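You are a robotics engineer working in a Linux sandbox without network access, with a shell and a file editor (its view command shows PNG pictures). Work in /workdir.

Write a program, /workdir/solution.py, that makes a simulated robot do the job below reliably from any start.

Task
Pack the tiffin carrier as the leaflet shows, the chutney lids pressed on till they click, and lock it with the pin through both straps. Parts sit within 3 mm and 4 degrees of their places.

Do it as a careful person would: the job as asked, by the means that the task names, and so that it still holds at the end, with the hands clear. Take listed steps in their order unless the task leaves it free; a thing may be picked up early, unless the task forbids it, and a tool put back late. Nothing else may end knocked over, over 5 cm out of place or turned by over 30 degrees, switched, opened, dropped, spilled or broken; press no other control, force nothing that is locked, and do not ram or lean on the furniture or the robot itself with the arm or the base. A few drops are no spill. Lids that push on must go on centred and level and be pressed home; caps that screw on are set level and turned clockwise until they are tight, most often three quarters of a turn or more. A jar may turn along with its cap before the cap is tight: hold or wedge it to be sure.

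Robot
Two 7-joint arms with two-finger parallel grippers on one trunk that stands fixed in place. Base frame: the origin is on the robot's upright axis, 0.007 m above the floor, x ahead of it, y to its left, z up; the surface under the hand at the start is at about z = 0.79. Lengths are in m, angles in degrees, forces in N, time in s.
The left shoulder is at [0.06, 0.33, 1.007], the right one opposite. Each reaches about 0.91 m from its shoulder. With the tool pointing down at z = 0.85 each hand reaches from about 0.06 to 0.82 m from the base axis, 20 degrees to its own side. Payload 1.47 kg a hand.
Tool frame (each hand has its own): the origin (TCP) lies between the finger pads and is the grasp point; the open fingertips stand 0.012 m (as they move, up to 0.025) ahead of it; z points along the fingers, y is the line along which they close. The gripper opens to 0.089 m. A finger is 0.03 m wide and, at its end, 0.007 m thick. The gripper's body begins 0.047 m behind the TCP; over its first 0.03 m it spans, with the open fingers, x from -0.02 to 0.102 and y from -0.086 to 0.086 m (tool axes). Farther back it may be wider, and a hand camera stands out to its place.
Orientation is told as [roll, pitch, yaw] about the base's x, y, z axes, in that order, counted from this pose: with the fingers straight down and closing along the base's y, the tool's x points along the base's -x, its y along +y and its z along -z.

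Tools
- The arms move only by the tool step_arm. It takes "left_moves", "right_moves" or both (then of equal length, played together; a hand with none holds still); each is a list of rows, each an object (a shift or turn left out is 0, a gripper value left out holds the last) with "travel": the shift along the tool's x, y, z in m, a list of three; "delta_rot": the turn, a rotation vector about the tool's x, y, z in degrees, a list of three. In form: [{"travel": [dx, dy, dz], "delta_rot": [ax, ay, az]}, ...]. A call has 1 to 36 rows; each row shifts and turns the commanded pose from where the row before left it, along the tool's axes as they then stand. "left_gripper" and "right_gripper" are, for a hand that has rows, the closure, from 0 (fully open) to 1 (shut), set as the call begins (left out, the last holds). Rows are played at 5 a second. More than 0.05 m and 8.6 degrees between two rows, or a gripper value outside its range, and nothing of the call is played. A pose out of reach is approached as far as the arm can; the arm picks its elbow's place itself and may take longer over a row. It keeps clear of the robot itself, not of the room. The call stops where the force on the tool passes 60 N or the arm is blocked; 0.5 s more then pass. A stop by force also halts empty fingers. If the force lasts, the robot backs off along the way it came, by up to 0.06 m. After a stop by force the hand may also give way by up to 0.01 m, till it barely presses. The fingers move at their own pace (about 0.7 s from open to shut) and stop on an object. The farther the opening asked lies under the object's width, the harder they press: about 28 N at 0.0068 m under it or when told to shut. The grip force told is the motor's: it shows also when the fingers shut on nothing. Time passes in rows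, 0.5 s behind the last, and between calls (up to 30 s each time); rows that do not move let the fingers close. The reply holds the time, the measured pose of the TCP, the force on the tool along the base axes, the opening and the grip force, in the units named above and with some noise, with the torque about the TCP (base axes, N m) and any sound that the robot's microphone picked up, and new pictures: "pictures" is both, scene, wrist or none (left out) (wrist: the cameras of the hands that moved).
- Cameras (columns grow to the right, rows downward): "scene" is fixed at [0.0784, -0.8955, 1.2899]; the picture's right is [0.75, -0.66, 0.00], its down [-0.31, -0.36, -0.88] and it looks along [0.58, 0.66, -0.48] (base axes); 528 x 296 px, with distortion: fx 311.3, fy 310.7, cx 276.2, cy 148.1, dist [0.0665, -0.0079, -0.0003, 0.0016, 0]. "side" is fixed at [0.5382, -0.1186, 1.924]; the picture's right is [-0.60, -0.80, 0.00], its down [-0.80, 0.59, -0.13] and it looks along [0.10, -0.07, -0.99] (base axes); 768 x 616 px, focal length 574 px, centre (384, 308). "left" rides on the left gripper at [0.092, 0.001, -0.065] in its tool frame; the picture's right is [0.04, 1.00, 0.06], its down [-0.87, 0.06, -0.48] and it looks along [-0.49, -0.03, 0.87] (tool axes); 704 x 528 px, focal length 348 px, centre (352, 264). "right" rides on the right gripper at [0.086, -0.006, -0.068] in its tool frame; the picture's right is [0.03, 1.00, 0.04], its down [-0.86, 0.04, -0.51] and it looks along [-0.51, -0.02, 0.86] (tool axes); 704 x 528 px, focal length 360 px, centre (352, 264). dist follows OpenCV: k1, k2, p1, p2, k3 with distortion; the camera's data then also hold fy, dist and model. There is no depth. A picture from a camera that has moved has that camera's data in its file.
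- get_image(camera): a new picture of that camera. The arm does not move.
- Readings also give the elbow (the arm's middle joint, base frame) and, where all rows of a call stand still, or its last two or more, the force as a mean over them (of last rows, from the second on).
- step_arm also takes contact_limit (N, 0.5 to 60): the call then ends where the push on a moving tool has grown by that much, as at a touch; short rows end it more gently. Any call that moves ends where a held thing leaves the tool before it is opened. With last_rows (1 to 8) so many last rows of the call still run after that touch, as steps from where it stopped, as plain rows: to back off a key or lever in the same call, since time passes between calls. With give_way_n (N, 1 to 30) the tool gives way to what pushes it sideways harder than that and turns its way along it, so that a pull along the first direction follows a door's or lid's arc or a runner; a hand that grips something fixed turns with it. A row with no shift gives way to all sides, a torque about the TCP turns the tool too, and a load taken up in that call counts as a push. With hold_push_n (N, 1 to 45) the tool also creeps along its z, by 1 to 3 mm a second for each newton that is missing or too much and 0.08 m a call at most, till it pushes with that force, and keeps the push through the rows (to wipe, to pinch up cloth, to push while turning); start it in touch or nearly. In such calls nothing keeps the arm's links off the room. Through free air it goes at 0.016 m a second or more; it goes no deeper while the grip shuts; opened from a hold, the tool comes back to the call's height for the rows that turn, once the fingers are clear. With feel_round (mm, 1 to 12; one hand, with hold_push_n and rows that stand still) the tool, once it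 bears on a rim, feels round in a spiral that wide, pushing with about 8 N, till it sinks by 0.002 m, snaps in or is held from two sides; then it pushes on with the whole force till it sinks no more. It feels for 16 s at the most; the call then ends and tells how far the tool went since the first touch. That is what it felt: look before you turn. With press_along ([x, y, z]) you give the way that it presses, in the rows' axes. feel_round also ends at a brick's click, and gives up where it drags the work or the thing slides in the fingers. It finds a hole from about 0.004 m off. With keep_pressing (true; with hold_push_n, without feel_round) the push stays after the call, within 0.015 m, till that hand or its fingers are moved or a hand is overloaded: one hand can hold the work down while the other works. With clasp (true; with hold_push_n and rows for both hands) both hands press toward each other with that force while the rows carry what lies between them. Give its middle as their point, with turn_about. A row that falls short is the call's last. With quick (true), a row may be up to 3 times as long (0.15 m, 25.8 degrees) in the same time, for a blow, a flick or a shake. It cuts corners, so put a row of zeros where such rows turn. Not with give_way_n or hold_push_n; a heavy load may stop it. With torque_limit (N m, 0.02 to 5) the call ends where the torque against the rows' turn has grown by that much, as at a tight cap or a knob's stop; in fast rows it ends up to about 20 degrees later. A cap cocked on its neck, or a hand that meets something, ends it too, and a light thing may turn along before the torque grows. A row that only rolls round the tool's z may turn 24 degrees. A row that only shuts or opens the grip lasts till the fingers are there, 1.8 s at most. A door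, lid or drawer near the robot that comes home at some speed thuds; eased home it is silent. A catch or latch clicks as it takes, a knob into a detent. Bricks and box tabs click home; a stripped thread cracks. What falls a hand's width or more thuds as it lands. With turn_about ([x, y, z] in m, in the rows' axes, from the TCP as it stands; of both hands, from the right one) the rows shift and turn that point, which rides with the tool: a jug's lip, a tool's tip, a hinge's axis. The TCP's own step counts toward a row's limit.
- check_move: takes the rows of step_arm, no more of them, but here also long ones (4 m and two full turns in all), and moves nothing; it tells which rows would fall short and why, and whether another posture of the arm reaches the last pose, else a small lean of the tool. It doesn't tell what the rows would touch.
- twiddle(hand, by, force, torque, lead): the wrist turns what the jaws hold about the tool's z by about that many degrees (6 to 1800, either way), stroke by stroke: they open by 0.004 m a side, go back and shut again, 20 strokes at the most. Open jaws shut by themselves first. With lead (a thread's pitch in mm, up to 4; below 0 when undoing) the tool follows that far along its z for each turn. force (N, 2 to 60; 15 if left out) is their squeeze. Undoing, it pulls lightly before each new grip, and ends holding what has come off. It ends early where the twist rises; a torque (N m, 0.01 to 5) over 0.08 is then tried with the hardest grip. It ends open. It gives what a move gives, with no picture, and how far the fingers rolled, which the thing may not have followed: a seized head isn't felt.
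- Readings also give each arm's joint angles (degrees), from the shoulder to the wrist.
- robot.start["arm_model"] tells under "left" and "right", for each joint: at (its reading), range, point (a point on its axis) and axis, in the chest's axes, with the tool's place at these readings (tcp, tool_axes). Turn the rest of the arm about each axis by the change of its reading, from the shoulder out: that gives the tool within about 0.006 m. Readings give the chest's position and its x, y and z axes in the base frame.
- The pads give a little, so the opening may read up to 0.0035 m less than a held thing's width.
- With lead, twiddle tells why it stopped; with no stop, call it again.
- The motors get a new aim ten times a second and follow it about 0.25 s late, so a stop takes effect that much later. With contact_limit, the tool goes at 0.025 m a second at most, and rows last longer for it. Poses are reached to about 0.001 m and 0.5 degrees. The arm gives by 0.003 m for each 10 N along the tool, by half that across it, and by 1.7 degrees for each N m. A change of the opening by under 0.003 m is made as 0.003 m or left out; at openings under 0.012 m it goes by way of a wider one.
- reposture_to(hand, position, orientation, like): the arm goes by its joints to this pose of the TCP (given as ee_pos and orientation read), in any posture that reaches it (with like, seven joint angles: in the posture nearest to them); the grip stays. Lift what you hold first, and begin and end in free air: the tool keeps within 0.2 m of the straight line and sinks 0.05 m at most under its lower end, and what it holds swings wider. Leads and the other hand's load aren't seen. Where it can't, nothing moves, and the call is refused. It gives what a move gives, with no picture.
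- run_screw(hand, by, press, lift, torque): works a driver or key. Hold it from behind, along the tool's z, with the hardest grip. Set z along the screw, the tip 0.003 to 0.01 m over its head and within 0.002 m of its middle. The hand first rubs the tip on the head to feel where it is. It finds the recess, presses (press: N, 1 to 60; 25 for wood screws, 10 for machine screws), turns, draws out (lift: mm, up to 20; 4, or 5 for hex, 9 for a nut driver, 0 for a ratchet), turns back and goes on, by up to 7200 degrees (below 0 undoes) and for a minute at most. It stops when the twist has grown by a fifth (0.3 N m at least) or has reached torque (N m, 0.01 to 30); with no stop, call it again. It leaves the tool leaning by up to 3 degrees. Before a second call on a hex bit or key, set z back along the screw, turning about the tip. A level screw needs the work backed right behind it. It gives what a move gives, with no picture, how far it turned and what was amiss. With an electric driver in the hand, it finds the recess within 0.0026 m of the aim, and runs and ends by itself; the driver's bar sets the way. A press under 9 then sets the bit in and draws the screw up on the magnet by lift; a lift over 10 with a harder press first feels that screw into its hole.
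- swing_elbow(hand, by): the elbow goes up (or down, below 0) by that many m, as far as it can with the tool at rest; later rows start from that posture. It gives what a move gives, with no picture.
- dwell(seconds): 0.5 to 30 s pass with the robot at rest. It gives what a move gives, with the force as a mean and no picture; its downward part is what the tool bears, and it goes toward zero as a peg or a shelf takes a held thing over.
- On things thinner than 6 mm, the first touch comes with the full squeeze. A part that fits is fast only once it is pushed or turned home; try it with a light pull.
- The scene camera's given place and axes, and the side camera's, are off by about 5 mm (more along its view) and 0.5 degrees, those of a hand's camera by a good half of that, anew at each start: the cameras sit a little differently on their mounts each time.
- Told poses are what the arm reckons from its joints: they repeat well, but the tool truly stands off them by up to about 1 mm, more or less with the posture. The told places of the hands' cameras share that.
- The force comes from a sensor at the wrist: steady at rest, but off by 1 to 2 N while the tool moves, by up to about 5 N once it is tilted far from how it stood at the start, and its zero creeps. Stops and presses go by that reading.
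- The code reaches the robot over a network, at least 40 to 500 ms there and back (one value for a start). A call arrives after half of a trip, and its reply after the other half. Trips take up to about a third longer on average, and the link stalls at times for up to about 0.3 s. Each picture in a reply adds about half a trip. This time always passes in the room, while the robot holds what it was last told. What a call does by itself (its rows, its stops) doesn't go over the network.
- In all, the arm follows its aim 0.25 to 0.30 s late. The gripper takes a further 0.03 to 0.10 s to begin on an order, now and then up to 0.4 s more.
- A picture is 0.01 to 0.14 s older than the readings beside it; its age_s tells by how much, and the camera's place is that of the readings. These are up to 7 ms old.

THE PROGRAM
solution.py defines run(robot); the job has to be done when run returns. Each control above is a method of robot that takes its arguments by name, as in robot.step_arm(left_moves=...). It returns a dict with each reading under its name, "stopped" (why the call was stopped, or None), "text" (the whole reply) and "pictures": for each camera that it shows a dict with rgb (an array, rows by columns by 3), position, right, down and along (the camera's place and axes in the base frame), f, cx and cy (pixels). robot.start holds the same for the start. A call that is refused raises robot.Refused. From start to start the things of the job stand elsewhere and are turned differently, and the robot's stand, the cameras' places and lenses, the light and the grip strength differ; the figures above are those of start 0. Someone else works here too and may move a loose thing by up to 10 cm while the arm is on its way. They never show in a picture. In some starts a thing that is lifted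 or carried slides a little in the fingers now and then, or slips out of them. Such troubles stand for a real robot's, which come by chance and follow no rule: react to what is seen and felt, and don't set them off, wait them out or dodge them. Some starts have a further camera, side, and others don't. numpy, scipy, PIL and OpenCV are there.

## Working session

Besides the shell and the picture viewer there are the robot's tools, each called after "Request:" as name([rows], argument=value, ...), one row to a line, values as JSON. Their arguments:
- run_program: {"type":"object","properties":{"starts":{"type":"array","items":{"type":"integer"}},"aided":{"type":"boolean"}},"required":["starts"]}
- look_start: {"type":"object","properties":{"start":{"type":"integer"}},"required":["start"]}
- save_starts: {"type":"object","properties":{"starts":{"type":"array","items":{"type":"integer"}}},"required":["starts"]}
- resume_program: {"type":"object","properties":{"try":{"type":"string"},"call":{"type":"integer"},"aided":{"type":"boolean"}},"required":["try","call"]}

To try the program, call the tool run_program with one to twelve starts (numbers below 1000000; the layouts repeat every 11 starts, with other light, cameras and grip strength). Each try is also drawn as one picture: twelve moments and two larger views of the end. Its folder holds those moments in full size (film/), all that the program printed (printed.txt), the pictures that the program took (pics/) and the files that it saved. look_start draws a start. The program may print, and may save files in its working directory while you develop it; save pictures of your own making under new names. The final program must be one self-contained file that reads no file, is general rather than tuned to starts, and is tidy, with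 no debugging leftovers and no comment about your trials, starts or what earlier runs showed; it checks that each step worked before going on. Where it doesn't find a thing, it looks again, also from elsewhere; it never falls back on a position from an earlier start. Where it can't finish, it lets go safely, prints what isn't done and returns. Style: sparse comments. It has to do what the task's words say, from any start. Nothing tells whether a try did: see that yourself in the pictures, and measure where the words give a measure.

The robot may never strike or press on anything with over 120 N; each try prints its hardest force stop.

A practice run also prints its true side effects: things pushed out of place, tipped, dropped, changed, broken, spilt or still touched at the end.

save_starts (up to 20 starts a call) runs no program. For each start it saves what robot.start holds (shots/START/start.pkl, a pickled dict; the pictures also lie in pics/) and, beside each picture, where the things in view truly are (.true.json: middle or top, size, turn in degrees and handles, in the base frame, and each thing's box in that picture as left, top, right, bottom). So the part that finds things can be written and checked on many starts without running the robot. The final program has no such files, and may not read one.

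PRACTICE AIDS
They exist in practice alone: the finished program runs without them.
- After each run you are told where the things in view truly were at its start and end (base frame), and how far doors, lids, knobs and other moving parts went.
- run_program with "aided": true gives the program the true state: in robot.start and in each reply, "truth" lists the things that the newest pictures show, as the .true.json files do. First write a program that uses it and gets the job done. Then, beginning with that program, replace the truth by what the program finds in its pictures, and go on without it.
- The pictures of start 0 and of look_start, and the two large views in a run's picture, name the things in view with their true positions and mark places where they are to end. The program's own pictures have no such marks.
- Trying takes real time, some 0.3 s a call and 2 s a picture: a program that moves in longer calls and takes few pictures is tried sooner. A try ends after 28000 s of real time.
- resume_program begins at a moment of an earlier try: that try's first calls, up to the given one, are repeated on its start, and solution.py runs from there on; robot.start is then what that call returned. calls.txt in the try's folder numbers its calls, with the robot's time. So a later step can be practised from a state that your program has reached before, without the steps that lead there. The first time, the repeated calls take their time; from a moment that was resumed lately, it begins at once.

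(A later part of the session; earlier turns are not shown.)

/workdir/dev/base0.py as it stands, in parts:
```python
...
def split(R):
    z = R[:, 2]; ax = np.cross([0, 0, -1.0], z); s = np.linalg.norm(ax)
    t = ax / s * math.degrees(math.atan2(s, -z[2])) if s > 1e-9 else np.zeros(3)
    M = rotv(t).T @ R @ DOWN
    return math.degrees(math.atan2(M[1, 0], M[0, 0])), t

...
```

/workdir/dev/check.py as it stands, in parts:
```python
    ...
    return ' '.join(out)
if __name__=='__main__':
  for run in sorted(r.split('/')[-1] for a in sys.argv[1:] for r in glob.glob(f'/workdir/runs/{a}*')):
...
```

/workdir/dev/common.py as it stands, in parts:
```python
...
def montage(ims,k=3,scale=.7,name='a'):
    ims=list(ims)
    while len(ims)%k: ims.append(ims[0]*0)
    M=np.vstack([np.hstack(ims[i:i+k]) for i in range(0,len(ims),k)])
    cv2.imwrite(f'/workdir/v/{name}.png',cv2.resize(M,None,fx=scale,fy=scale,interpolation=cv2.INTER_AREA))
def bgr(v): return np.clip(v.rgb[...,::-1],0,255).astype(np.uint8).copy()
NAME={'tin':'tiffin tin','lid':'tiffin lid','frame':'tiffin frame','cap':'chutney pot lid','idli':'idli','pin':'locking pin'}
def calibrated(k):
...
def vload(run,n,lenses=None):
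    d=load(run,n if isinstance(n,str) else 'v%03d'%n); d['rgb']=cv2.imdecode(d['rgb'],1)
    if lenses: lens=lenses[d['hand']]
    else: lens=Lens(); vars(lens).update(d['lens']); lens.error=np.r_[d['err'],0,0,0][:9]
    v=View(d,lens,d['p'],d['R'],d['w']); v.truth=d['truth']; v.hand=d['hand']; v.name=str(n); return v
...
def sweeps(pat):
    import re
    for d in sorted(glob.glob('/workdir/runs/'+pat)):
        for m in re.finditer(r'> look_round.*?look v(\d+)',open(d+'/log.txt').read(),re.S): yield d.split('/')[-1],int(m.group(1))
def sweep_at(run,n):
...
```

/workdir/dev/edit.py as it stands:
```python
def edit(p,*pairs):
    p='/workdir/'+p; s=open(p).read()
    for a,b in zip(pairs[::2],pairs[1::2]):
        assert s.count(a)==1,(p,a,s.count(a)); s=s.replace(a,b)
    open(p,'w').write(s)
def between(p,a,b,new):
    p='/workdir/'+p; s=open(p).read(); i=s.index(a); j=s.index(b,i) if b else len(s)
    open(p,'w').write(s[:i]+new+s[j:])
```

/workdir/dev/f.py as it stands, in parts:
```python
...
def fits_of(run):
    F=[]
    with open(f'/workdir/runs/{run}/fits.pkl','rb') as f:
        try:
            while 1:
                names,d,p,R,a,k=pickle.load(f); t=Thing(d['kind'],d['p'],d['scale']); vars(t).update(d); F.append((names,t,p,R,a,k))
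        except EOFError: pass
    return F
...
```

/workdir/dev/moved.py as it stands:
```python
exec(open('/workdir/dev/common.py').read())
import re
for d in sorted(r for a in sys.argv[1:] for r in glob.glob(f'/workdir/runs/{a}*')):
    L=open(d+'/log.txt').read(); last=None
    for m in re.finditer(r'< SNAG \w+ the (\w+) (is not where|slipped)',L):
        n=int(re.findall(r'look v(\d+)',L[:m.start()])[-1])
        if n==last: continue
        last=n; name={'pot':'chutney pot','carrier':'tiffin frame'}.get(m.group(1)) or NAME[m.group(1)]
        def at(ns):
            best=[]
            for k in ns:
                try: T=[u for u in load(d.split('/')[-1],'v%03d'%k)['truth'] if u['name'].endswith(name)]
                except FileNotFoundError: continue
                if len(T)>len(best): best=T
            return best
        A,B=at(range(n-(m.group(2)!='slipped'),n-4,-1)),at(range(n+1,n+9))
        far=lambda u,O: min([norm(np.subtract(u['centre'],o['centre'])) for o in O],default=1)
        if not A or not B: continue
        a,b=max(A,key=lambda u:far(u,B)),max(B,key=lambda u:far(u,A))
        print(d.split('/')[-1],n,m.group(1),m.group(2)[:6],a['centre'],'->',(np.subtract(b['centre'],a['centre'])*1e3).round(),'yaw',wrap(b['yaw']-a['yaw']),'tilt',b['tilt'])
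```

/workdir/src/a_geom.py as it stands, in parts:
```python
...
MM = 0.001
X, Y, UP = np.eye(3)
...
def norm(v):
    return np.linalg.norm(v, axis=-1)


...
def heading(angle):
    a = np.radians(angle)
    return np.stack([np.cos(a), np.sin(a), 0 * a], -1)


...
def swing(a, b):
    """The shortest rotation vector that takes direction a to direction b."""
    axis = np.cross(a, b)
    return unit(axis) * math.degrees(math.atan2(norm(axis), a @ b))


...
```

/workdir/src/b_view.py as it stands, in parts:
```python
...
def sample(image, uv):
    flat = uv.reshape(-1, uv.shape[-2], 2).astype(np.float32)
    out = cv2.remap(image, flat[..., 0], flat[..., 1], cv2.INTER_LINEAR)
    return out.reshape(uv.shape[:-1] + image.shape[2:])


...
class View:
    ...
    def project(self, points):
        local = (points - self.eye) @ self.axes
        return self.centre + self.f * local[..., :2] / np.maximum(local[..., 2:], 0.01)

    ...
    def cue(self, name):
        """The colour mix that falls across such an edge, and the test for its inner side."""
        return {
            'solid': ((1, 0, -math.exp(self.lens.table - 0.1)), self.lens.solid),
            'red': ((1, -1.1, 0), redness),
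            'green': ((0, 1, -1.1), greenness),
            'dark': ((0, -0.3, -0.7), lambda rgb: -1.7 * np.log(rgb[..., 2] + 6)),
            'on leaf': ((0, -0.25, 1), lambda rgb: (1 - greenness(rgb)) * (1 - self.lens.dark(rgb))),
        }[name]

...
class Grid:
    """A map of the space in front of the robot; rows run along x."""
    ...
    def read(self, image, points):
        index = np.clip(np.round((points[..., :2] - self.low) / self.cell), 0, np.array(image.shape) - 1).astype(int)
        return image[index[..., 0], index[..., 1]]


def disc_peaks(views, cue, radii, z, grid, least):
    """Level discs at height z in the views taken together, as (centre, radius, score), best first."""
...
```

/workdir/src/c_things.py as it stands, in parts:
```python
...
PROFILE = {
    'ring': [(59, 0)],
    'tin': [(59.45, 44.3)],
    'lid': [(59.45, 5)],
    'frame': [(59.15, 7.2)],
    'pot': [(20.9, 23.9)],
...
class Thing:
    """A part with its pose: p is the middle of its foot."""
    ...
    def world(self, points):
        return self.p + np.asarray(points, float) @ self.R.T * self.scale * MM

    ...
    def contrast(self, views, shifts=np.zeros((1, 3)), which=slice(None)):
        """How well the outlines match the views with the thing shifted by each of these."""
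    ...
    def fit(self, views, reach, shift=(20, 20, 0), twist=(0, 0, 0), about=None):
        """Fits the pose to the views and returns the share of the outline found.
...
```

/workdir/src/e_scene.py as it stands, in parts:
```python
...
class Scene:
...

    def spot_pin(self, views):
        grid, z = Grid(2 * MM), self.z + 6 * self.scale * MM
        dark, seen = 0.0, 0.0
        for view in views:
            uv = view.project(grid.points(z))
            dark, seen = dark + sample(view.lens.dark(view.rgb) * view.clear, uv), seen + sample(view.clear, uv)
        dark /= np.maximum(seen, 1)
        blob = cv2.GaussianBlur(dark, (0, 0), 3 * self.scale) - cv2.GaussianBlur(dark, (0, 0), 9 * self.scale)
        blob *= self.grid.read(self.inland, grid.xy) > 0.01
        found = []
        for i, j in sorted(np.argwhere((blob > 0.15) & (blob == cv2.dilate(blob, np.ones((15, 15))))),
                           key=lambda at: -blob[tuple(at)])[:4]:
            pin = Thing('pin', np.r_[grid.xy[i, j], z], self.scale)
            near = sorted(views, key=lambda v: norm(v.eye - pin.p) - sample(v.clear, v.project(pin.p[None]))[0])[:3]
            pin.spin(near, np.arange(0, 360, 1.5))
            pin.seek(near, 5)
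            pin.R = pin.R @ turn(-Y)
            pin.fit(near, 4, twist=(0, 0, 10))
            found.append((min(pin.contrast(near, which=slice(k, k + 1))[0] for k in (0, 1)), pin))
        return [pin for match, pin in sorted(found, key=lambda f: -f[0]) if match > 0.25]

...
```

```bash
cd /workdir && python dev/check.py 022 | sed 's/T[0-9]*! \[/ [/' | grep '!' ; python dev/moved.py 022 | head -8; L=runs/022_start72/log.txt; a=$(grep -n "===== the lid of the red" $L | head -1 | cut -d: -f1); b=$(grep -n "does not click" $L | head -1 | cut -d: -f1); sed -n "$((a+9)),${b}p" $L | grep -v "look v" | sed -E 's/q7 [-0-9,]+//; s/err \[[^]]*\] [0-9.]+ //' | cut -c1-170
```

```text
022_72 tin 1.0 2.2 idli 0.4/1.2 0.6/1.4 2.5/1.5 pot 22.9/21.1! 0.9/2.2 cap 25.2!
022_start67 19 frame is not [0.718, -0.253, 0.763] -> [ 55. -52.   0.] yaw 3.0 tilt 0
022_start68 17 tin is not [0.591, 0.018, 0.719] -> [ 42. -38.   0.] yaw 1.0 tilt 0
022_start69 20 frame slippe [0.71, -0.216, 0.847] -> [ -2. -24.   0.] yaw -1.0 tilt 0
022_start69 72 cap slippe [0.484, -0.359, 0.787] -> [51. 56.  6.] yaw 40.0 tilt 12
022_start72 17 tin slippe [0.596, 0.001, 0.72] -> [  4. -18.   0.] yaw -6.0 tilt 0
022_start72 109 cap is not [0.617, -0.026, 0.783] -> [0. 0. 0.] yaw 0.0 tilt 148
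022_start72 119 cap is not [0.617, -0.026, 0.783] -> [0. 0. 0.] yaw 0.0 tilt 148
022_start72 129 cap is not [0.617, -0.026, 0.783] -> [0. 0. 0.] yaw 0.0 tilt 148
  [269] t736 r n6 [ 0.4991 -0.3803  0.7434] F [0.9 1.  0.3] M [-0.15  0.13  0.02] w 61.7/0.2    
    fit cap solid 1.00 moved [-0.3  0.2  0. ] [0. 0. 0.] TRUTH d [-0.   0.1 -0.1] tilt 0.0/0 v073
  [271] t740 r n1 [ 0.4991 -0.3805  0.7225] F [0.5 1.  0.7] M [-0.16  0.1   0.03] w 61.7/0.0  3  
  [272] t742 r n0 [ 0.4995 -0.3804  0.7229]  F [0.4 1.  1.9] M [-0.16  0.12  0.02] w 48.5/28.0    
  [273] t743 r n1 [ 0.4994 -0.3798  0.7341] F [0.4 0.8 0.1] M [-0.12  0.08  0.02] w 48.5/28.4    
< pick right
  [274] t750 r n27 [0.5468 0.0025 0.9447] F [0.3 1.  0.6] M [-0.14  0.1   0.02] w 46.1/16.8    
    load cap [0.22, 0.21, 0.27, 0.33] moved(tool) [0.1 0.1 0.3] [0. 0. 0.] TRUTH d [  0.7  -0.6 -52.6] tilt 0.1/5 v074
    fit tin solid 0.74 moved [0.1 0.  0. ] [0. 0. 0.] TRUTH d [ 0.3 -0.5 -0.6] tilt 0.0/0 v074
    fit tin solid 0.74 moved [-0.9  0.5  0. ] [0. 0. 0.] TRUTH d [ 0.3 -0.5 -0.6] tilt 0.0/0 v074
  [276] t754 r n9 [ 0.6134 -0.0008  0.8624] F [0.5 1.1 0.2] M [-0.18  0.06  0.02] w 46.1/16.6    
    load cap [0.32, 0.23, 0.14, 0.19] moved(tool) [ 0.   0.  -0.3] [0. 0. 0.] TRUTH d [  1.2  -0.8 -52.3] tilt 0.1/5 v075
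  [278] t757 r n1 [ 0.6129 -0.0004  0.8626] F [0.4 1.1 0.3] M [-0.16  0.08  0.02] w 46.1/16.4    
< fetch (right )
    fit pot red 1.00 moved [-0.3  0.2  0. ] [0. 0. 0.] TRUTH d [-0.4 -0.3 -0.3] tilt 0.0/0 v075
  [279] t760 r n2 [ 0.6127 -0.0005  0.7985] F [0.2 1.  0.4] M [-0.14  0.06  0.02] w 46.1/16.3  2.5  
  [280] t762 r n1 [ 0.613  -0.0006  0.7991] F [0.3 0.8 0.3] M [-0.12  0.06  0.02] w 46.1/16.9    
  [281] t764 r n9 [ 0.6126 -0.0001  0.7823] F [0.6 0.9 2.5] M [-0.16  0.11  0.02] w 46.1/16.5  2.5  
< lower -0.0059
  [282] t770 r n0 [0.6131 0.0003 0.7845]  F [0.3 1.  5.4] M [-0.17  0.1   0.02] w 53.5/0.1    
  [283] t773 r n4 [ 0.6121 -0.0004  0.8262] F [0.7 0.9 0.5] M [-0.12  0.13  0.02] w 54.7/0.1    
< set_cap cap
> press_cap [283] cap
  [284] t775 r n7 [0.5449 0.0026 0.8928] F [0.2 0.8 0.6] M [-0.19  0.14 -0.03] w 54.7/0.0    
    down v076 [0.81, 0.81] play [ 0.6 -0.8] top d [ 0.5 -0.3 -0.6] tilt 0.0/0 frame 0.98 d [-0.1  0.6 -0.2] yaw -89.5 -89.0 eye [  3.  20. 282.]
    fit cap any 0.38 moved [-0.2  0.8  0. ] [0. 0. 0.] TRUTH d [ 1.5 18.8 -6.8] tilt 0.0/180 v076
  [286] t781 r n15 [0.6184 0.0006 0.813 ] F [0.7 1.  0.3] M [-0.18  0.11  0.02] w 0.0/19.1    
  [287] t784 r n11 [0.6188 0.0011 0.8019] F [0.4 1.1 1.3] M [-0.15  0.08  0.02] w 0.0/19.2  2.5 TOUCH 
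  [288] t785 r n1 [0.619  0.0012 0.8015] F [1.1 1.8 3.8] M [-0.17  0.11  0.02] w 0.0/19.1    
  [289] t786 r n1 [0.6189 0.0013 0.801 ] F [0.4 1.1 6.6] M [-0.23  0.09  0.02] w 0.0/19.5    
  [290] t787 r n1 [0.6192 0.0017 0.8007] F [-0.1  1.   9.9] M [-0.25  0.06  0.03] w 0.0/19.7    
  [291] t788 r n1 [0.6193 0.0021 0.8007] F [-0.1  1.5 13.5] M [-0.22  0.07  0.02] w 0.0/21.6    
  [292] t790 r n1 [0.6192 0.0017 0.8006] F [ 0.7  2.7 16.6] M [-0.23  0.08  0.02] w 0.0/22.1    
  [293] t791 r n1 [0.6193 0.0018 0.8004] F [ 0.8  1.8 18.8] M [-0.25  0.09  0.03] w 0.0/21.7    
  [294] t792 r n1 [0.6196 0.0016 0.8003] F [ 0.3  1.2 22.6] M [-0.23  0.13  0.03] w 0.0/22.0    
  [295] t793 r n1 [0.6194 0.0015 0.8002] F [ 1.8  2.  25.3] M [-0.23  0.1   0.03] w 0.0/21.4    
  [296] t795 r n1 [0.6194 0.0016 0.8001] F [ 0.9  2.4 29. ] M [-0.27  0.03  0.04] w 0.0/22.2    
  [297] t796 r n1 [0.6195 0.0013 0.8   ] F [ 1.3  1.7 32.4] M [-0.31  0.03  0.  ] w 0.0/22.2    
  [298] t797 r n1 [0.62   0.0019 0.7996] F [ 0.2  1.6 35.9] M [-0.36  0.09  0.03] w 0.0/21.8    
  [299] t798 r n1 [0.6197 0.0015 0.7996] F [ 2.8  2.8 37.3] M [-0.31  0.03  0.03] w 0.0/22.1    
  ODD {'stops so far': 1} [40.1, 46.5, -13.1, 78.1, 10.7, 56.3, 84.4]
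  [300] t800 r n1 [0.6198 0.0023 0.8008] F [0.1 1.6 3.3] M [-0.17  0.11  0.01] w 0.0/19.8   stopped in row 1 (right hand): the arm was blocked; the commanded pose is now 
  ODD {'stops so far': 1} [40.2, 43.5, -13.5, 76.6, 10.0, 60.8, 84.8]
  [301] t801 r n2 [0.6204 0.0016 0.8391] F [0.6 1.4 0.6] M [-0.19  0.11  0.01] w 0.0/19.9    
< press_cap False
> press_cap [301] cap
  ODD {'stops so far': 1} [54.8, 24.7, -13.5, 99.7, -10.8, 51.8, 77.3]
  [302] t805 r n11 [0.5228 0.0408 0.892 ] F [0.3 1.1 0.6] M [-0.11  0.07 -0.01] w 0.0/19.0    
  ODD {'stops so far': 1} [54.8, 24.7, -13.5, 99.7, -10.8, 51.8, 77.3]
    down v077 [0.88, 0.88] play [ 0.3 -0.2] top d [ 0.3  0.3 -0.6] tilt 0.0/0 frame 0.98 d [-0.  -0.4 -0.2] yaw -89.3 -89.0 eye [ -4. -14. 281.]
    fit cap any 0.47 moved [0.6 0.2 0. ] [0. 0. 0.] TRUTH d [ 4.  21.6 -6.8] tilt 0.0/180 v077
  ODD {'stops so far': 1} [39.4, 45.1, -12.5, 78.4, 10.6, 57.5, 84.3]
  [304] t810 r n11 [0.6188 0.0006 0.8122] F [0.7 1.2 0.4] M [-0.17  0.13  0.02] w 0.0/19.1    
  ODD {'stops so far': 1} [39.3, 46.2, -12.3, 78.5, 10.7, 56.3, 84.2]
  [305] t812 r n11 [0.6194 0.0006 0.8009] F [0.4 1.2 1.6] M [-0.15  0.08  0.02] w 0.0/20.0  2.5 TOUCH 
  ODD {'stops so far': 1} [39.4, 46.0, -12.3, 78.9, 10.7, 55.8, 84.2]
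  [306] t814 r n1 [0.6194 0.0007 0.8004] F [1.2 1.2 3.8] M [-0.19  0.07  0.02] w 0.0/21.5    
  ODD {'stops so far': 1} [39.4, 46.1, -12.3, 78.8, 10.8, 55.7, 84.1]
  [307] t815 r n1 [0.6196 0.0013 0.7998] F [0.  1.9 6.9] M [-0.22  0.08  0.02] w 0.0/21.6    
  ODD {'stops so far': 1} [39.2, 46.6, -12.2, 78.0, 10.7, 56.5, 84.2]
  [308] t816 r n1 [0.6198 0.0014 0.7996] F [1.1 1.5 9.6] M [-0.18  0.07  0.03] w 0.0/21.9    
  ODD {'stops so far': 1} [39.3, 46.5, -12.3, 78.3, 10.7, 56.2, 84.1]
  [309] t817 r n1 [0.6197 0.0013 0.7993] F [ 1.   1.9 12.2] M [-0.23  0.05  0.03] w 0.0/22.1    
  ODD {'stops so far': 1} [39.3, 46.2, -12.3, 78.9, 10.9, 55.4, 84.3]
  [310] t818 r n1 [0.62   0.0015 0.7989] F [ 0.4  2.5 15.2] M [-0.29  0.05  0.04] w 0.0/21.9    
  ODD {'stops so far': 1} [39.4, 46.5, -12.3, 78.4, 10.6, 55.8, 84.0]
  [311] t820 r n1 [0.62   0.0016 0.7985] F [ 1.   3.4 18.5] M [-0.3   0.01  0.04] w 0.0/21.7    
  ODD {'stops so far': 1} [39.2, 46.3, -12.1, 78.8, 10.9, 55.4, 84.0]
  [312] t821 r n1 [0.6203 0.0016 0.7982] F [ 1.4  4.2 20.3] M [-0.32 -0.02  0.05] w 0.0/22.0    
  ODD {'stops so far': 1} [39.2, 46.8, -12.1, 78.1, 10.7, 56.1, 84.1]
  [313] t822 r n1 [0.6198 0.0021 0.7976] F [ 1.8  4.4 23.1] M [-0.31 -0.07  0.05] w 0.0/22.2    
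  ODD {'stops so far': 1} [39.3, 46.3, -12.0, 79.5, 11.0, 54.8, 84.1]
  [314] t823 r n1 [0.6174 0.0018 0.7939] F [-0.2  5.8 23.4] M [-0.29  0.01  0.01] w 0.0/21.9    
  ODD {'stops so far': 1} [39.1, 46.3, -12.2, 78.1, 10.7, 56.8, 84.2]
  [315] t826 r n10 [0.6194 0.0003 0.8008] F [0.5 1.2 0.8] M [-0.19  0.1   0.02] w 0.0/19.6    
  ODD {'stops so far': 1} [39.3, 43.3, -12.6, 76.5, 10.0, 61.4, 84.6]
  [316] t828 r n2 [0.619  0.0003 0.8407] F [0.4 1.2 0.4] M [-0.18  0.08  0.02] w 0.0/19.2    
< press_cap False
< SNAG cap_pot the cap of the red pot does not click
```

```bash
cd /workdir && python dev/f.py 022_start72 73 74 76 022_start69 76 77 022_start78 5; grep -n -m1 -B3 "SNAG" runs/022_start78/log.txt | cut -c1-150;  grep -n -m1 -B5 "SNAG [a-z_]* the cap slipped" runs/022_start69/log.txt | sed -E 's/q7 [-0-9,]+//' | cut -c1-170
```

```text
523-===== the lid of the green pot
524-> cap_pot [298] green pot
525-> set_cap [298] pot
526:< SNAG set_cap no cap is to be seen
443-  [258] t589 r n1 [ 0.4799 -0.3629  0.8036] err [ 0.2 -0.1  0.1] 0.1 F [ 0.5 -0.2 -0.2] M [0.03 0.06 0.01] w 71.5/0.1  3  
444-  [259] t590 r n0 [ 0.4794 -0.3629  0.8034]  F [ 0.5 -0.   0. ] M [0.01 0.03 0.01] w 59.2/28.1    
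445-  [260] t591 r n1 [ 0.4798 -0.363   0.8155] err [ 0.1 -0.1 -0. ] 0.3 F [ 0.2  0.1 -0.1] M [0.   0.01 0.  ] w 59.2/27.3    
446-< pick right
447-  [262] t596 r n23 [ 0.5159 -0.2383  0.8881] err [ -46.6 -158.  -125.4] 21.5 F [ 0.4 -0.1 -0.1] M [0.02 0.04 0.01] w 0.0/20.2   RAISED 
448:< SNAG fetch the cap slipped in the fingers
```

View /workdir/v/a.png

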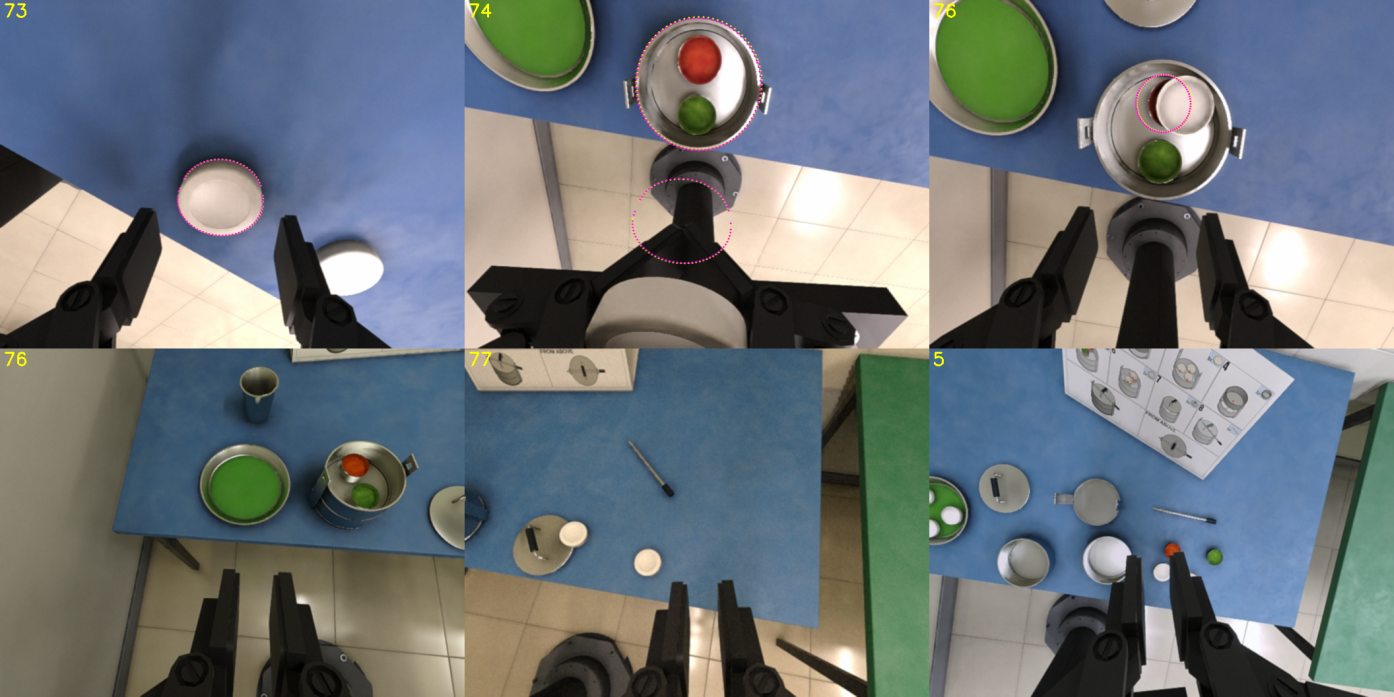

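```bash
cd /workdir && for r in 015 016 017 018 019 020 022; do python dev/moved.py $r; done | grep slippe | awk '{k=$3; $1="";$2="";$3="";$4=""; sub(/.*->/,""); gsub(/ +/," "); sub(/yaw [-0-9.]+ /,""); a[k]=a[k] $0 ";"} END{for(k in a) print k ":" a[k]}'; echo; grep -h "load cap" runs/0{17,18,19,20,22}_*/log.txt | python -c "
import sys,re,numpy as np
R=[(max(eval(re.search(r'\[.*?\]',l).group())),[float(x) for x in re.search(r'TRUTH d \[(.*?)\]',l).group(1).split()][2],[float(x) for x in re.search(r'tool\) \[(.*?)\]',l).group(1).split()][2]) for l in sys.stdin if 'TRUTH' in l]
R=np.array(R); print(len(R),np.sort(R[:,0])[:12],np.sort(R[:,1])[[0,1,2,3,4,-3,-2,-1]],np.sort(R[:,2])[[0,1,2,3,4,-3,-2,-1]])"; for k in idli tin lid frame; do grep -h "load $k" runs/0{17,18,19,20,22}_*/log.txt | python -c "
import sys,re,numpy as np
print('$k',np.sort([max(eval(re.search(r'\[.*?\]',l).group())) for l in sys.stdin])[:10])"; done
```

```text
cap: [-8. 3. 0.] tilt 0; [ -1. 151. 0.] tilt 0; [-8. 92. 0.] tilt 0; [-23. 198. 0.] tilt 0; [-29. 48. 0.] tilt 0; [51. 56. 6.] tilt 12; [ 5. 11. 0.] tilt 0;
tin: [0. 0. 0.] tilt 0; [ 0. 1. 17.] tilt 0; [-1. -1. 0.] tilt 0; [ 4. -18. 0.] tilt 0;
lid: [ 7. -3. 0.] tilt 0; [ 2. 0. 18.] tilt 0; [10. 1. 0.] tilt 0; [-10. -8. 0.] tilt 0; [ 5. -2. 19.] tilt 0; [-47. 8. 0.] tilt 0;
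frame: [ 2. -10. 0.] tilt 0; [ -2. -24. 0.] tilt 0;
pot: [-49. 127. 0.] tilt 0; [ 4. 143. 0.] tilt 180; [226. 262. 0.] tilt 0; [-69. 140. 0.] tilt 0; [ 9. 103. 0.] tilt 0;
pin: [10. -1. 0.] tilt 1; [-91. 51. 0.] tilt 1; [18. 9. 0.] tilt 135; [ 5. -1. 0.] tilt 45;
idli: [ -78. -116. -4.] tilt 0; [ 0. 3. -73.] tilt 0; [ 21. -40. 0.] tilt 0; [ -90. -36. -133.] tilt 0; [-1. 1. 0.] tilt 0; [ 0. -1. 0.] tilt 0; [ 0. -2. -54.] tilt 0; [ 1. -2. 0.] tilt 0; [0. 0. 0.] tilt 0;

226 [0.32 0.33 0.53 0.55 0.55 0.56 0.56 0.57 0.57 0.57 0.58 0.58] [-52.6 -52.3  -4.3  -3.9  -2.9   1.8   2.    2.1] [-5.7 -4.5 -2.6 -2.1 -1.7  2.4  3.   4.1]
idli [0.35 0.62 0.64 0.67 0.68 0.7  0.7  0.71 0.71 0.71]
tin [0.59 0.76 0.77 0.77 0.78 0.78 0.78 0.78 0.78 0.78]
lid [0.85 0.88 0.89 0.9  0.9  0.91 0.92 0.92 0.92 0.92]
frame [0.88 0.89 0.89 0.91 0.92 0.92 0.92 0.92 0.93 0.93]
```

```bash
cd /workdir && cat > /tmp/e.py <<'EOF'
exec(open('/workdir/dev/edit.py').read())
edit('src/b_view.py', """            'on leaf':""", """            'pale': ((1, 0, 0), lambda rgb: np.clip(1.5 * rgb[..., 0] / self.lens.light - 1, 0, 1.5)),
            'on leaf':""")
edit('src/e_scene.py', """    def spot_pin(self, views):""", '''    def spot_askew(self, views, name, floor, grid):
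        """A small thing that fell and may lie askew in or on something that stands at the height `floor`."""
        kind, cue = (name.split()[::-1] + ['pale'])[:2]
        (radius, top), mm, found = max(PROFILE[kind]), self.scale * MM, []
        for height in range(0, 49, 8):
            for centre, _, _ in disc_peaks(views, cue, [radius * mm], floor + (height + top) * mm, grid, 0.15)[:8]:
                thing = Thing(kind, centre - UP * top * mm, self.scale, cue=cue if kind == 'pot' else 'any')
                share = thing.fit(views, 4, (10, 10, 10), (40, 40, 0))
                found.append((share, thing))
        return found

    def spot_pin(self, views):''')
EOF
python /tmp/e.py; cat > /tmp/t16.py <<'EOF'
exec(open('/workdir/dev/common.py').read())
def report(sc,S,T,name,floor,grid):
    t0=time.time(); F=sorted(sc.spot_askew(S,name,floor,grid),key=lambda f:-f[0]); seen=[]
    for sh,t in F:
        if any(norm((t.p-o.p))<.02 for o in seen) or sh<.45: continue
        seen.append(t); c=t.world(UP*t.hull[:,2].max()/t.scale/MM/2); u=min(T,key=lambda u:norm(u['centre']-c)); w=copy.copy(t); w.cue='pale' if t.cue=='any' else t.cue
        P=t.world(heading(np.arange(0,360,30))*14+UP*12); L=[np.percentile(sample(v.rgb,v.project(P))[:,0],20)/v.lens.light for v in S if sample(v.clear,v.project(P)).min()>.9]
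        print('   ',name,'%.2f'%sh,'con %.2f %.2f'%(t.contrast(S)[0],w.contrast(S)[0]),'lum',np.round(L,1),u['name'][-10:],((c-u['centre'])*1e3).round(),'tilt %.0f/%d'%(norm(swing(UP,t.R[:,2])),u['tilt']))
if __name__=='__main__':
  for run,k in (('022_start69',2),('022_start69',3),('022_start69',4),('022_start78',0),('020_start64',0)):
    n=[n for _,n in sweeps(run)][k]; sc,S,T=sweep_at(run,n); print(run,n)
    report(sc,S,T,'cap',sc.z,Grid(2*MM))
EOF
time python /tmp/t16.py
```

```text
022_start69 73
    cap 0.98 con 1.00 1.00 lum [1.9 2.  1.9] ey pot lid [ 0. -1.  6.] tilt 13/0
    cap 0.92 con 0.98 0.70 lum [1.9 1.8 1.8 1.9] ey pot lid [-0. -0.  1.] tilt 9/12
    cap 0.59 con 0.68 0.32 lum [1.5 1.8 0.8 0.9] ey pot lid [ 4. -7. 23.] tilt 12/12
    cap 0.50 con 0.51 0.30 lum [] ey pot lid [-200.  -54.   11.] tilt 8/0
    cap 0.50 con 0.48 0.32 lum [] ey pot lid [-259. -337.   50.] tilt 1/0
    cap 0.48 con 0.49 0.29 lum [] ey pot lid [-196.  -41.   39.] tilt 5/0
    cap 0.48 con 0.51 0.19 lum [] ey pot lid [-187.  -15.   59.] tilt 6/0
    cap 0.48 con 0.59 0.22 lum [] ey pot lid [-207.  -76.    0.] tilt 6/0
    cap 0.47 con 0.49 0.15 lum [] ey pot lid [-223.  -15.   12.] tilt 9/0
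    cap 0.46 con 0.50 0.36 lum [1.9 0.8 0.8] ey pot lid [-3. -5. 26.] tilt 19/0
022_start69 90
    cap 0.91 con 0.96 0.39 lum [1.9 2.  1.9] ey pot lid [1. 0. 1.] tilt 9/12
    cap 0.60 con 0.82 0.32 lum [1.7 1.6 1.8 1.7 1.7] hutney pot [-2.  0.  2.] tilt 6/0
    cap 0.59 con 0.52 -0.22 lum [] ocking pin [455.  88.  30.] tilt 7/1
    cap 0.56 con 0.79 0.00 lum [] ocking pin [471.   8.  17.] tilt 13/1
    cap 0.53 con 0.79 -0.01 lum [] ocking pin [448.  19.  38.] tilt 7/1
    cap 0.49 con 0.50 0.14 lum [] el tumbler [289. -85.  15.] tilt 8/0
    cap 0.47 con 0.57 0.19 lum [1.8 1.6 0.2 1.1 0.6] hutney pot [ 10. -12. -12.] tilt 4/0
022_start69 101
    cap 0.92 con 0.97 0.62 lum [2.  1.5 1.9 1.9] ey pot lid [ 0. -0.  1.] tilt 8/12
    cap 0.56 con 0.84 0.31 lum [1.8 1.9 1.5 1.8] hutney pot [-1.  2. -1.] tilt 5/0
    cap 0.56 con 0.52 0.18 lum [] ey pot lid [-234. -160.   51.] tilt 12/12
    cap 0.52 con 0.57 0.35 lum [2.  1.6 0.8 1. ] ey pot lid [-3. -9. 21.] tilt 12/12
    cap 0.51 con 0.61 0.17 lum [1.7] ocking pin [379.  51.  48.] tilt 11/1
    cap 0.50 con 0.46 0.32 lum [] ey pot lid [-284. -450.   42.] tilt 15/12
    cap 0.47 con 0.55 0.24 lum [] ocking pin [424.  35.  21.] tilt 9/1
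    cap 0.45 con 0.47 0.24 lum [1.7] ocking pin [-421. -378.   47.] tilt 11/1
    cap 0.45 con 0.55 0.34 lum [1.8 1.6 1.5] idli [388.  18. -14.] tilt 18/0
022_start78 0
    cap 0.98 con 1.00 1.00 lum [1.7 1.7 1.4 1.5 1.4] ey pot lid [ 0. -1.  5.] tilt 13/0
    cap 0.97 con 1.00 1.00 lum [1.6 1.5] ey pot lid [ 0. -1.  6.] tilt 13/0
    cap 0.76 con 0.97 0.54 lum [1.5 1.4 1.6 1.6 1.2 1.3] idli [ 2.  1. -3.] tilt 20/0
    cap 0.69 con 0.96 0.56 lum [1.6 1.5 1.6 1.7 1.2 1.3 1.4] idli [ 4. -0. -6.] tilt 21/0
    cap 0.69 con 0.99 0.57 lum [1.5 1.4 1.6 1.7 1.2 1.4] idli [ 3.  1. -6.] tilt 20/0
    cap 0.59 con 0.82 0.24 lum [0.8 0.8 0.9 0.8 0.8] hutney pot [-4. -3. 10.] tilt 22/0
    cap 0.57 con 0.82 0.30 lum [1.6 0.8] ey pot lid [ 9. 21. 30.] tilt 3/0
    cap 0.54 con 0.82 0.30 lum [0.4 0.8 1.8 1.6 1.3 0.7] idli [-3. -5. 20.] tilt 19/0
    cap 0.49 con 0.79 0.34 lum [0.6 0.8 1.7 1.6 1.2 1.1] idli [-5. -3. 18.] tilt 19/0
    cap 0.48 con 0.77 0.30 lum [0.9 0.8 1.8 1.6 0.3 1.3 0.8] idli [-4. -3. 21.] tilt 23/0
    cap 0.47 con 0.63 0.33 lum [1.6 0.6] ey pot lid [14. 35. 49.] tilt 8/0
    cap 0.46 con 0.70 0.06 lum [] ey pot lid [-186.   -8.   51.] tilt 2/0
020_start64 0
    cap 1.00 con 1.00 1.00 lum [1.7 1.7] ey pot lid [-2. -0.  5.] tilt 13/0
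    cap 1.00 con 1.00 1.00 lum [1.6 1.4 1.6 1.7] ey pot lid [-2. -1.  4.] tilt 13/0
    cap 0.75 con 0.82 0.55 lum [1.7 1.7] ey pot lid [ 3. 12. 21.] tilt 15/0
    cap 0.71 con 0.94 0.52 lum [1.7 1.8 1.8 1.9 1.3 1.5] idli [-1.  3. -1.] tilt 21/0
    cap 0.66 con 0.94 0.61 lum [1.7 1.7 1.8 2.  1.4 1.6] idli [ 2. -1. -6.] tilt 20/0
    cap 0.63 con 0.94 0.58 lum [1.8 1.8 1.8 2.  1.5 1.4 1.3 1.5] idli [-0.  3. -1.] tilt 20/0
    cap 0.53 con 0.68 0.31 lum [0.8 1.  1.  1.5 0.4 0.7] idli [108.  66.  -4.] tilt 4/0
    cap 0.49 con 0.78 0.23 lum [1.6 0.9] ey pot lid [-189. -314.   48.] tilt 1/0
    cap 0.46 con 0.54 0.25 lum [] ffin frame [ 417. -108.  -13.] tilt 22/0
    cap 0.46 con 0.54 0.24 lum [] ffin frame [444. -99. -30.] tilt 8/0
real	0m17.013s
user	0m13.720s
sys	0m0.908s
```

```bash
cd /workdir && cat > /tmp/t17.py <<'EOF'
exec(open('/workdir/dev/common.py').read())
ims=[]
for run,n in (('022_start72',72),('022_start72',73),('022_start72',76),('022_start72',77),('022_start69',71),('022_start69',72),('022_start78',80),('022_start78',81)):
    v=vload(run,n); C=[u for u in v.truth if u['name']=='chutney pot lid']
    if not C: continue
    u=min(C,key=lambda u:norm(u['centre']-v.p)); c=v.project(np.array([u['centre']]))[0]; h=int(v.f*.036/norm(u['centre']-v.eye)*1.2)
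    im=cv2.resize(cv2.getRectSubPix(bgr(v),(2*h,2*h),tuple(c)),(250,250),interpolation=cv2.INTER_CUBIC); cv2.putText(im,'%d t%d'%(n,u['tilt']),(5,20),0,.6,(0,255,255),2); ims.append(im)
montage(ims,4,1)
EOF
python /tmp/t17.py; grep -h -A6 "^> press_cap" runs/0{17,18,19,20,22}_*/log.txt | grep "fit cap" | awk '{print $4}' | sort -n | head -8 | xargs; grep -h -B4 "^< set_cap" runs/0{17,18,19,20,22}_*/log.txt | grep "< lower" | awk '{print $3*1000}' | sort -n | awk '{a[NR]=$1} END{print NR, a[1],a[2],a[3],a[int(NR*.1)],a[int(NR/2)],a[int(NR*.9)],a[NR-2],a[NR-1],a[NR]}'
```

```text
0.38 0.47 0.78 0.81 0.82 0.82 0.83 0.85
111 -5.9 -2.7 -2.4 1.2 1.8 2.4 2.8 3.1 3.1
```

View /workdir/v/a.png

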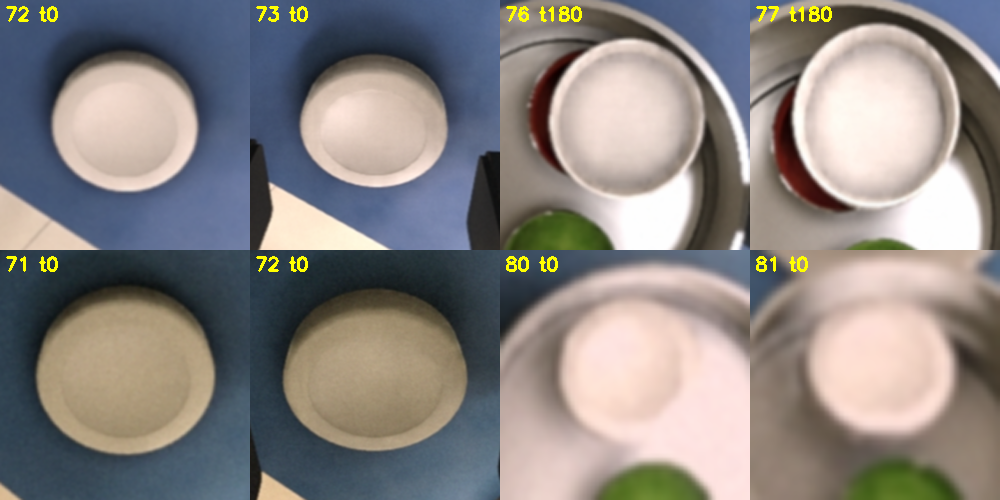

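```bash
cd /workdir && cat > /tmp/t18.py <<'EOF'
exec(open('/workdir/dev/f.py').read().split("if __name__")[0])
def ratio(t,v,r=20):
    a,b=(sample(v.rgb,v.project(t.world(heading(np.arange(0,360,10))*q+UP*10))).sum(1) for q in (r,11))
    return np.median(a/b)
R=collections.defaultdict(list)
for d in sorted(glob.glob('/workdir/runs/0[12][89012]_start[2-9]?')):
    run=d.split('/')[-1]
    for names,t,p,_,a,k in fits_of(run):
        if t.kind=='cap' and len(names)==1:
            v=vload(run,names[0]); u=min([u for u in v.truth if u['name']=='chutney pot lid'],key=lambda u:norm(u['centre']-t.p),default=None)
            if not u: continue
            if u['tilt']==180: t.p=u['centre']-UP*5.35*t.scale*MM
            elif u['tilt']>3: continue
            R[(str(a),u['tilt']==180)].append([ratio(t,v,r) for r in (19,20,21)])
for k,r in R.items(): print(k,len(r),np.percentile(r,[0,3,50,100],axis=0).T.round(2).tolist())
EOF
python /tmp/t18.py
```

```text
('(3,)', False) 192 [[0.51, 0.94, 1.0, 1.05], [0.47, 0.92, 1.02, 1.07], [0.44, 0.91, 1.02, 1.07]]
('(2, (3, 3, 0))', False) 126 [[0.85, 0.92, 0.97, 1.07], [0.84, 0.9, 0.98, 1.13], [0.84, 0.87, 0.98, 1.14]]
('(0, 0, 0, 0)', False) 185 [[0.87, 0.89, 0.96, 1.07], [0.86, 0.88, 0.99, 1.1], [0.85, 0.86, 0.98, 1.14]]
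('(4, (8, 8, 0))', False) 297 [[0.94, 0.95, 0.99, 1.03], [0.91, 0.94, 0.99, 1.04], [0.9, 0.93, 0.98, 1.03]]
('(1.2, (1, 1, 0))', False) 2 [[0.51, 0.52, 0.68, 0.85], [0.47, 0.48, 0.64, 0.81], [0.44, 0.45, 0.55, 0.65]]
('(4, (8, 8, 0))', True) 2 [[0.78, 0.78, 0.78, 0.78], [0.73, 0.73, 0.75, 0.76], [0.75, 0.75, 0.75, 0.75]]
```

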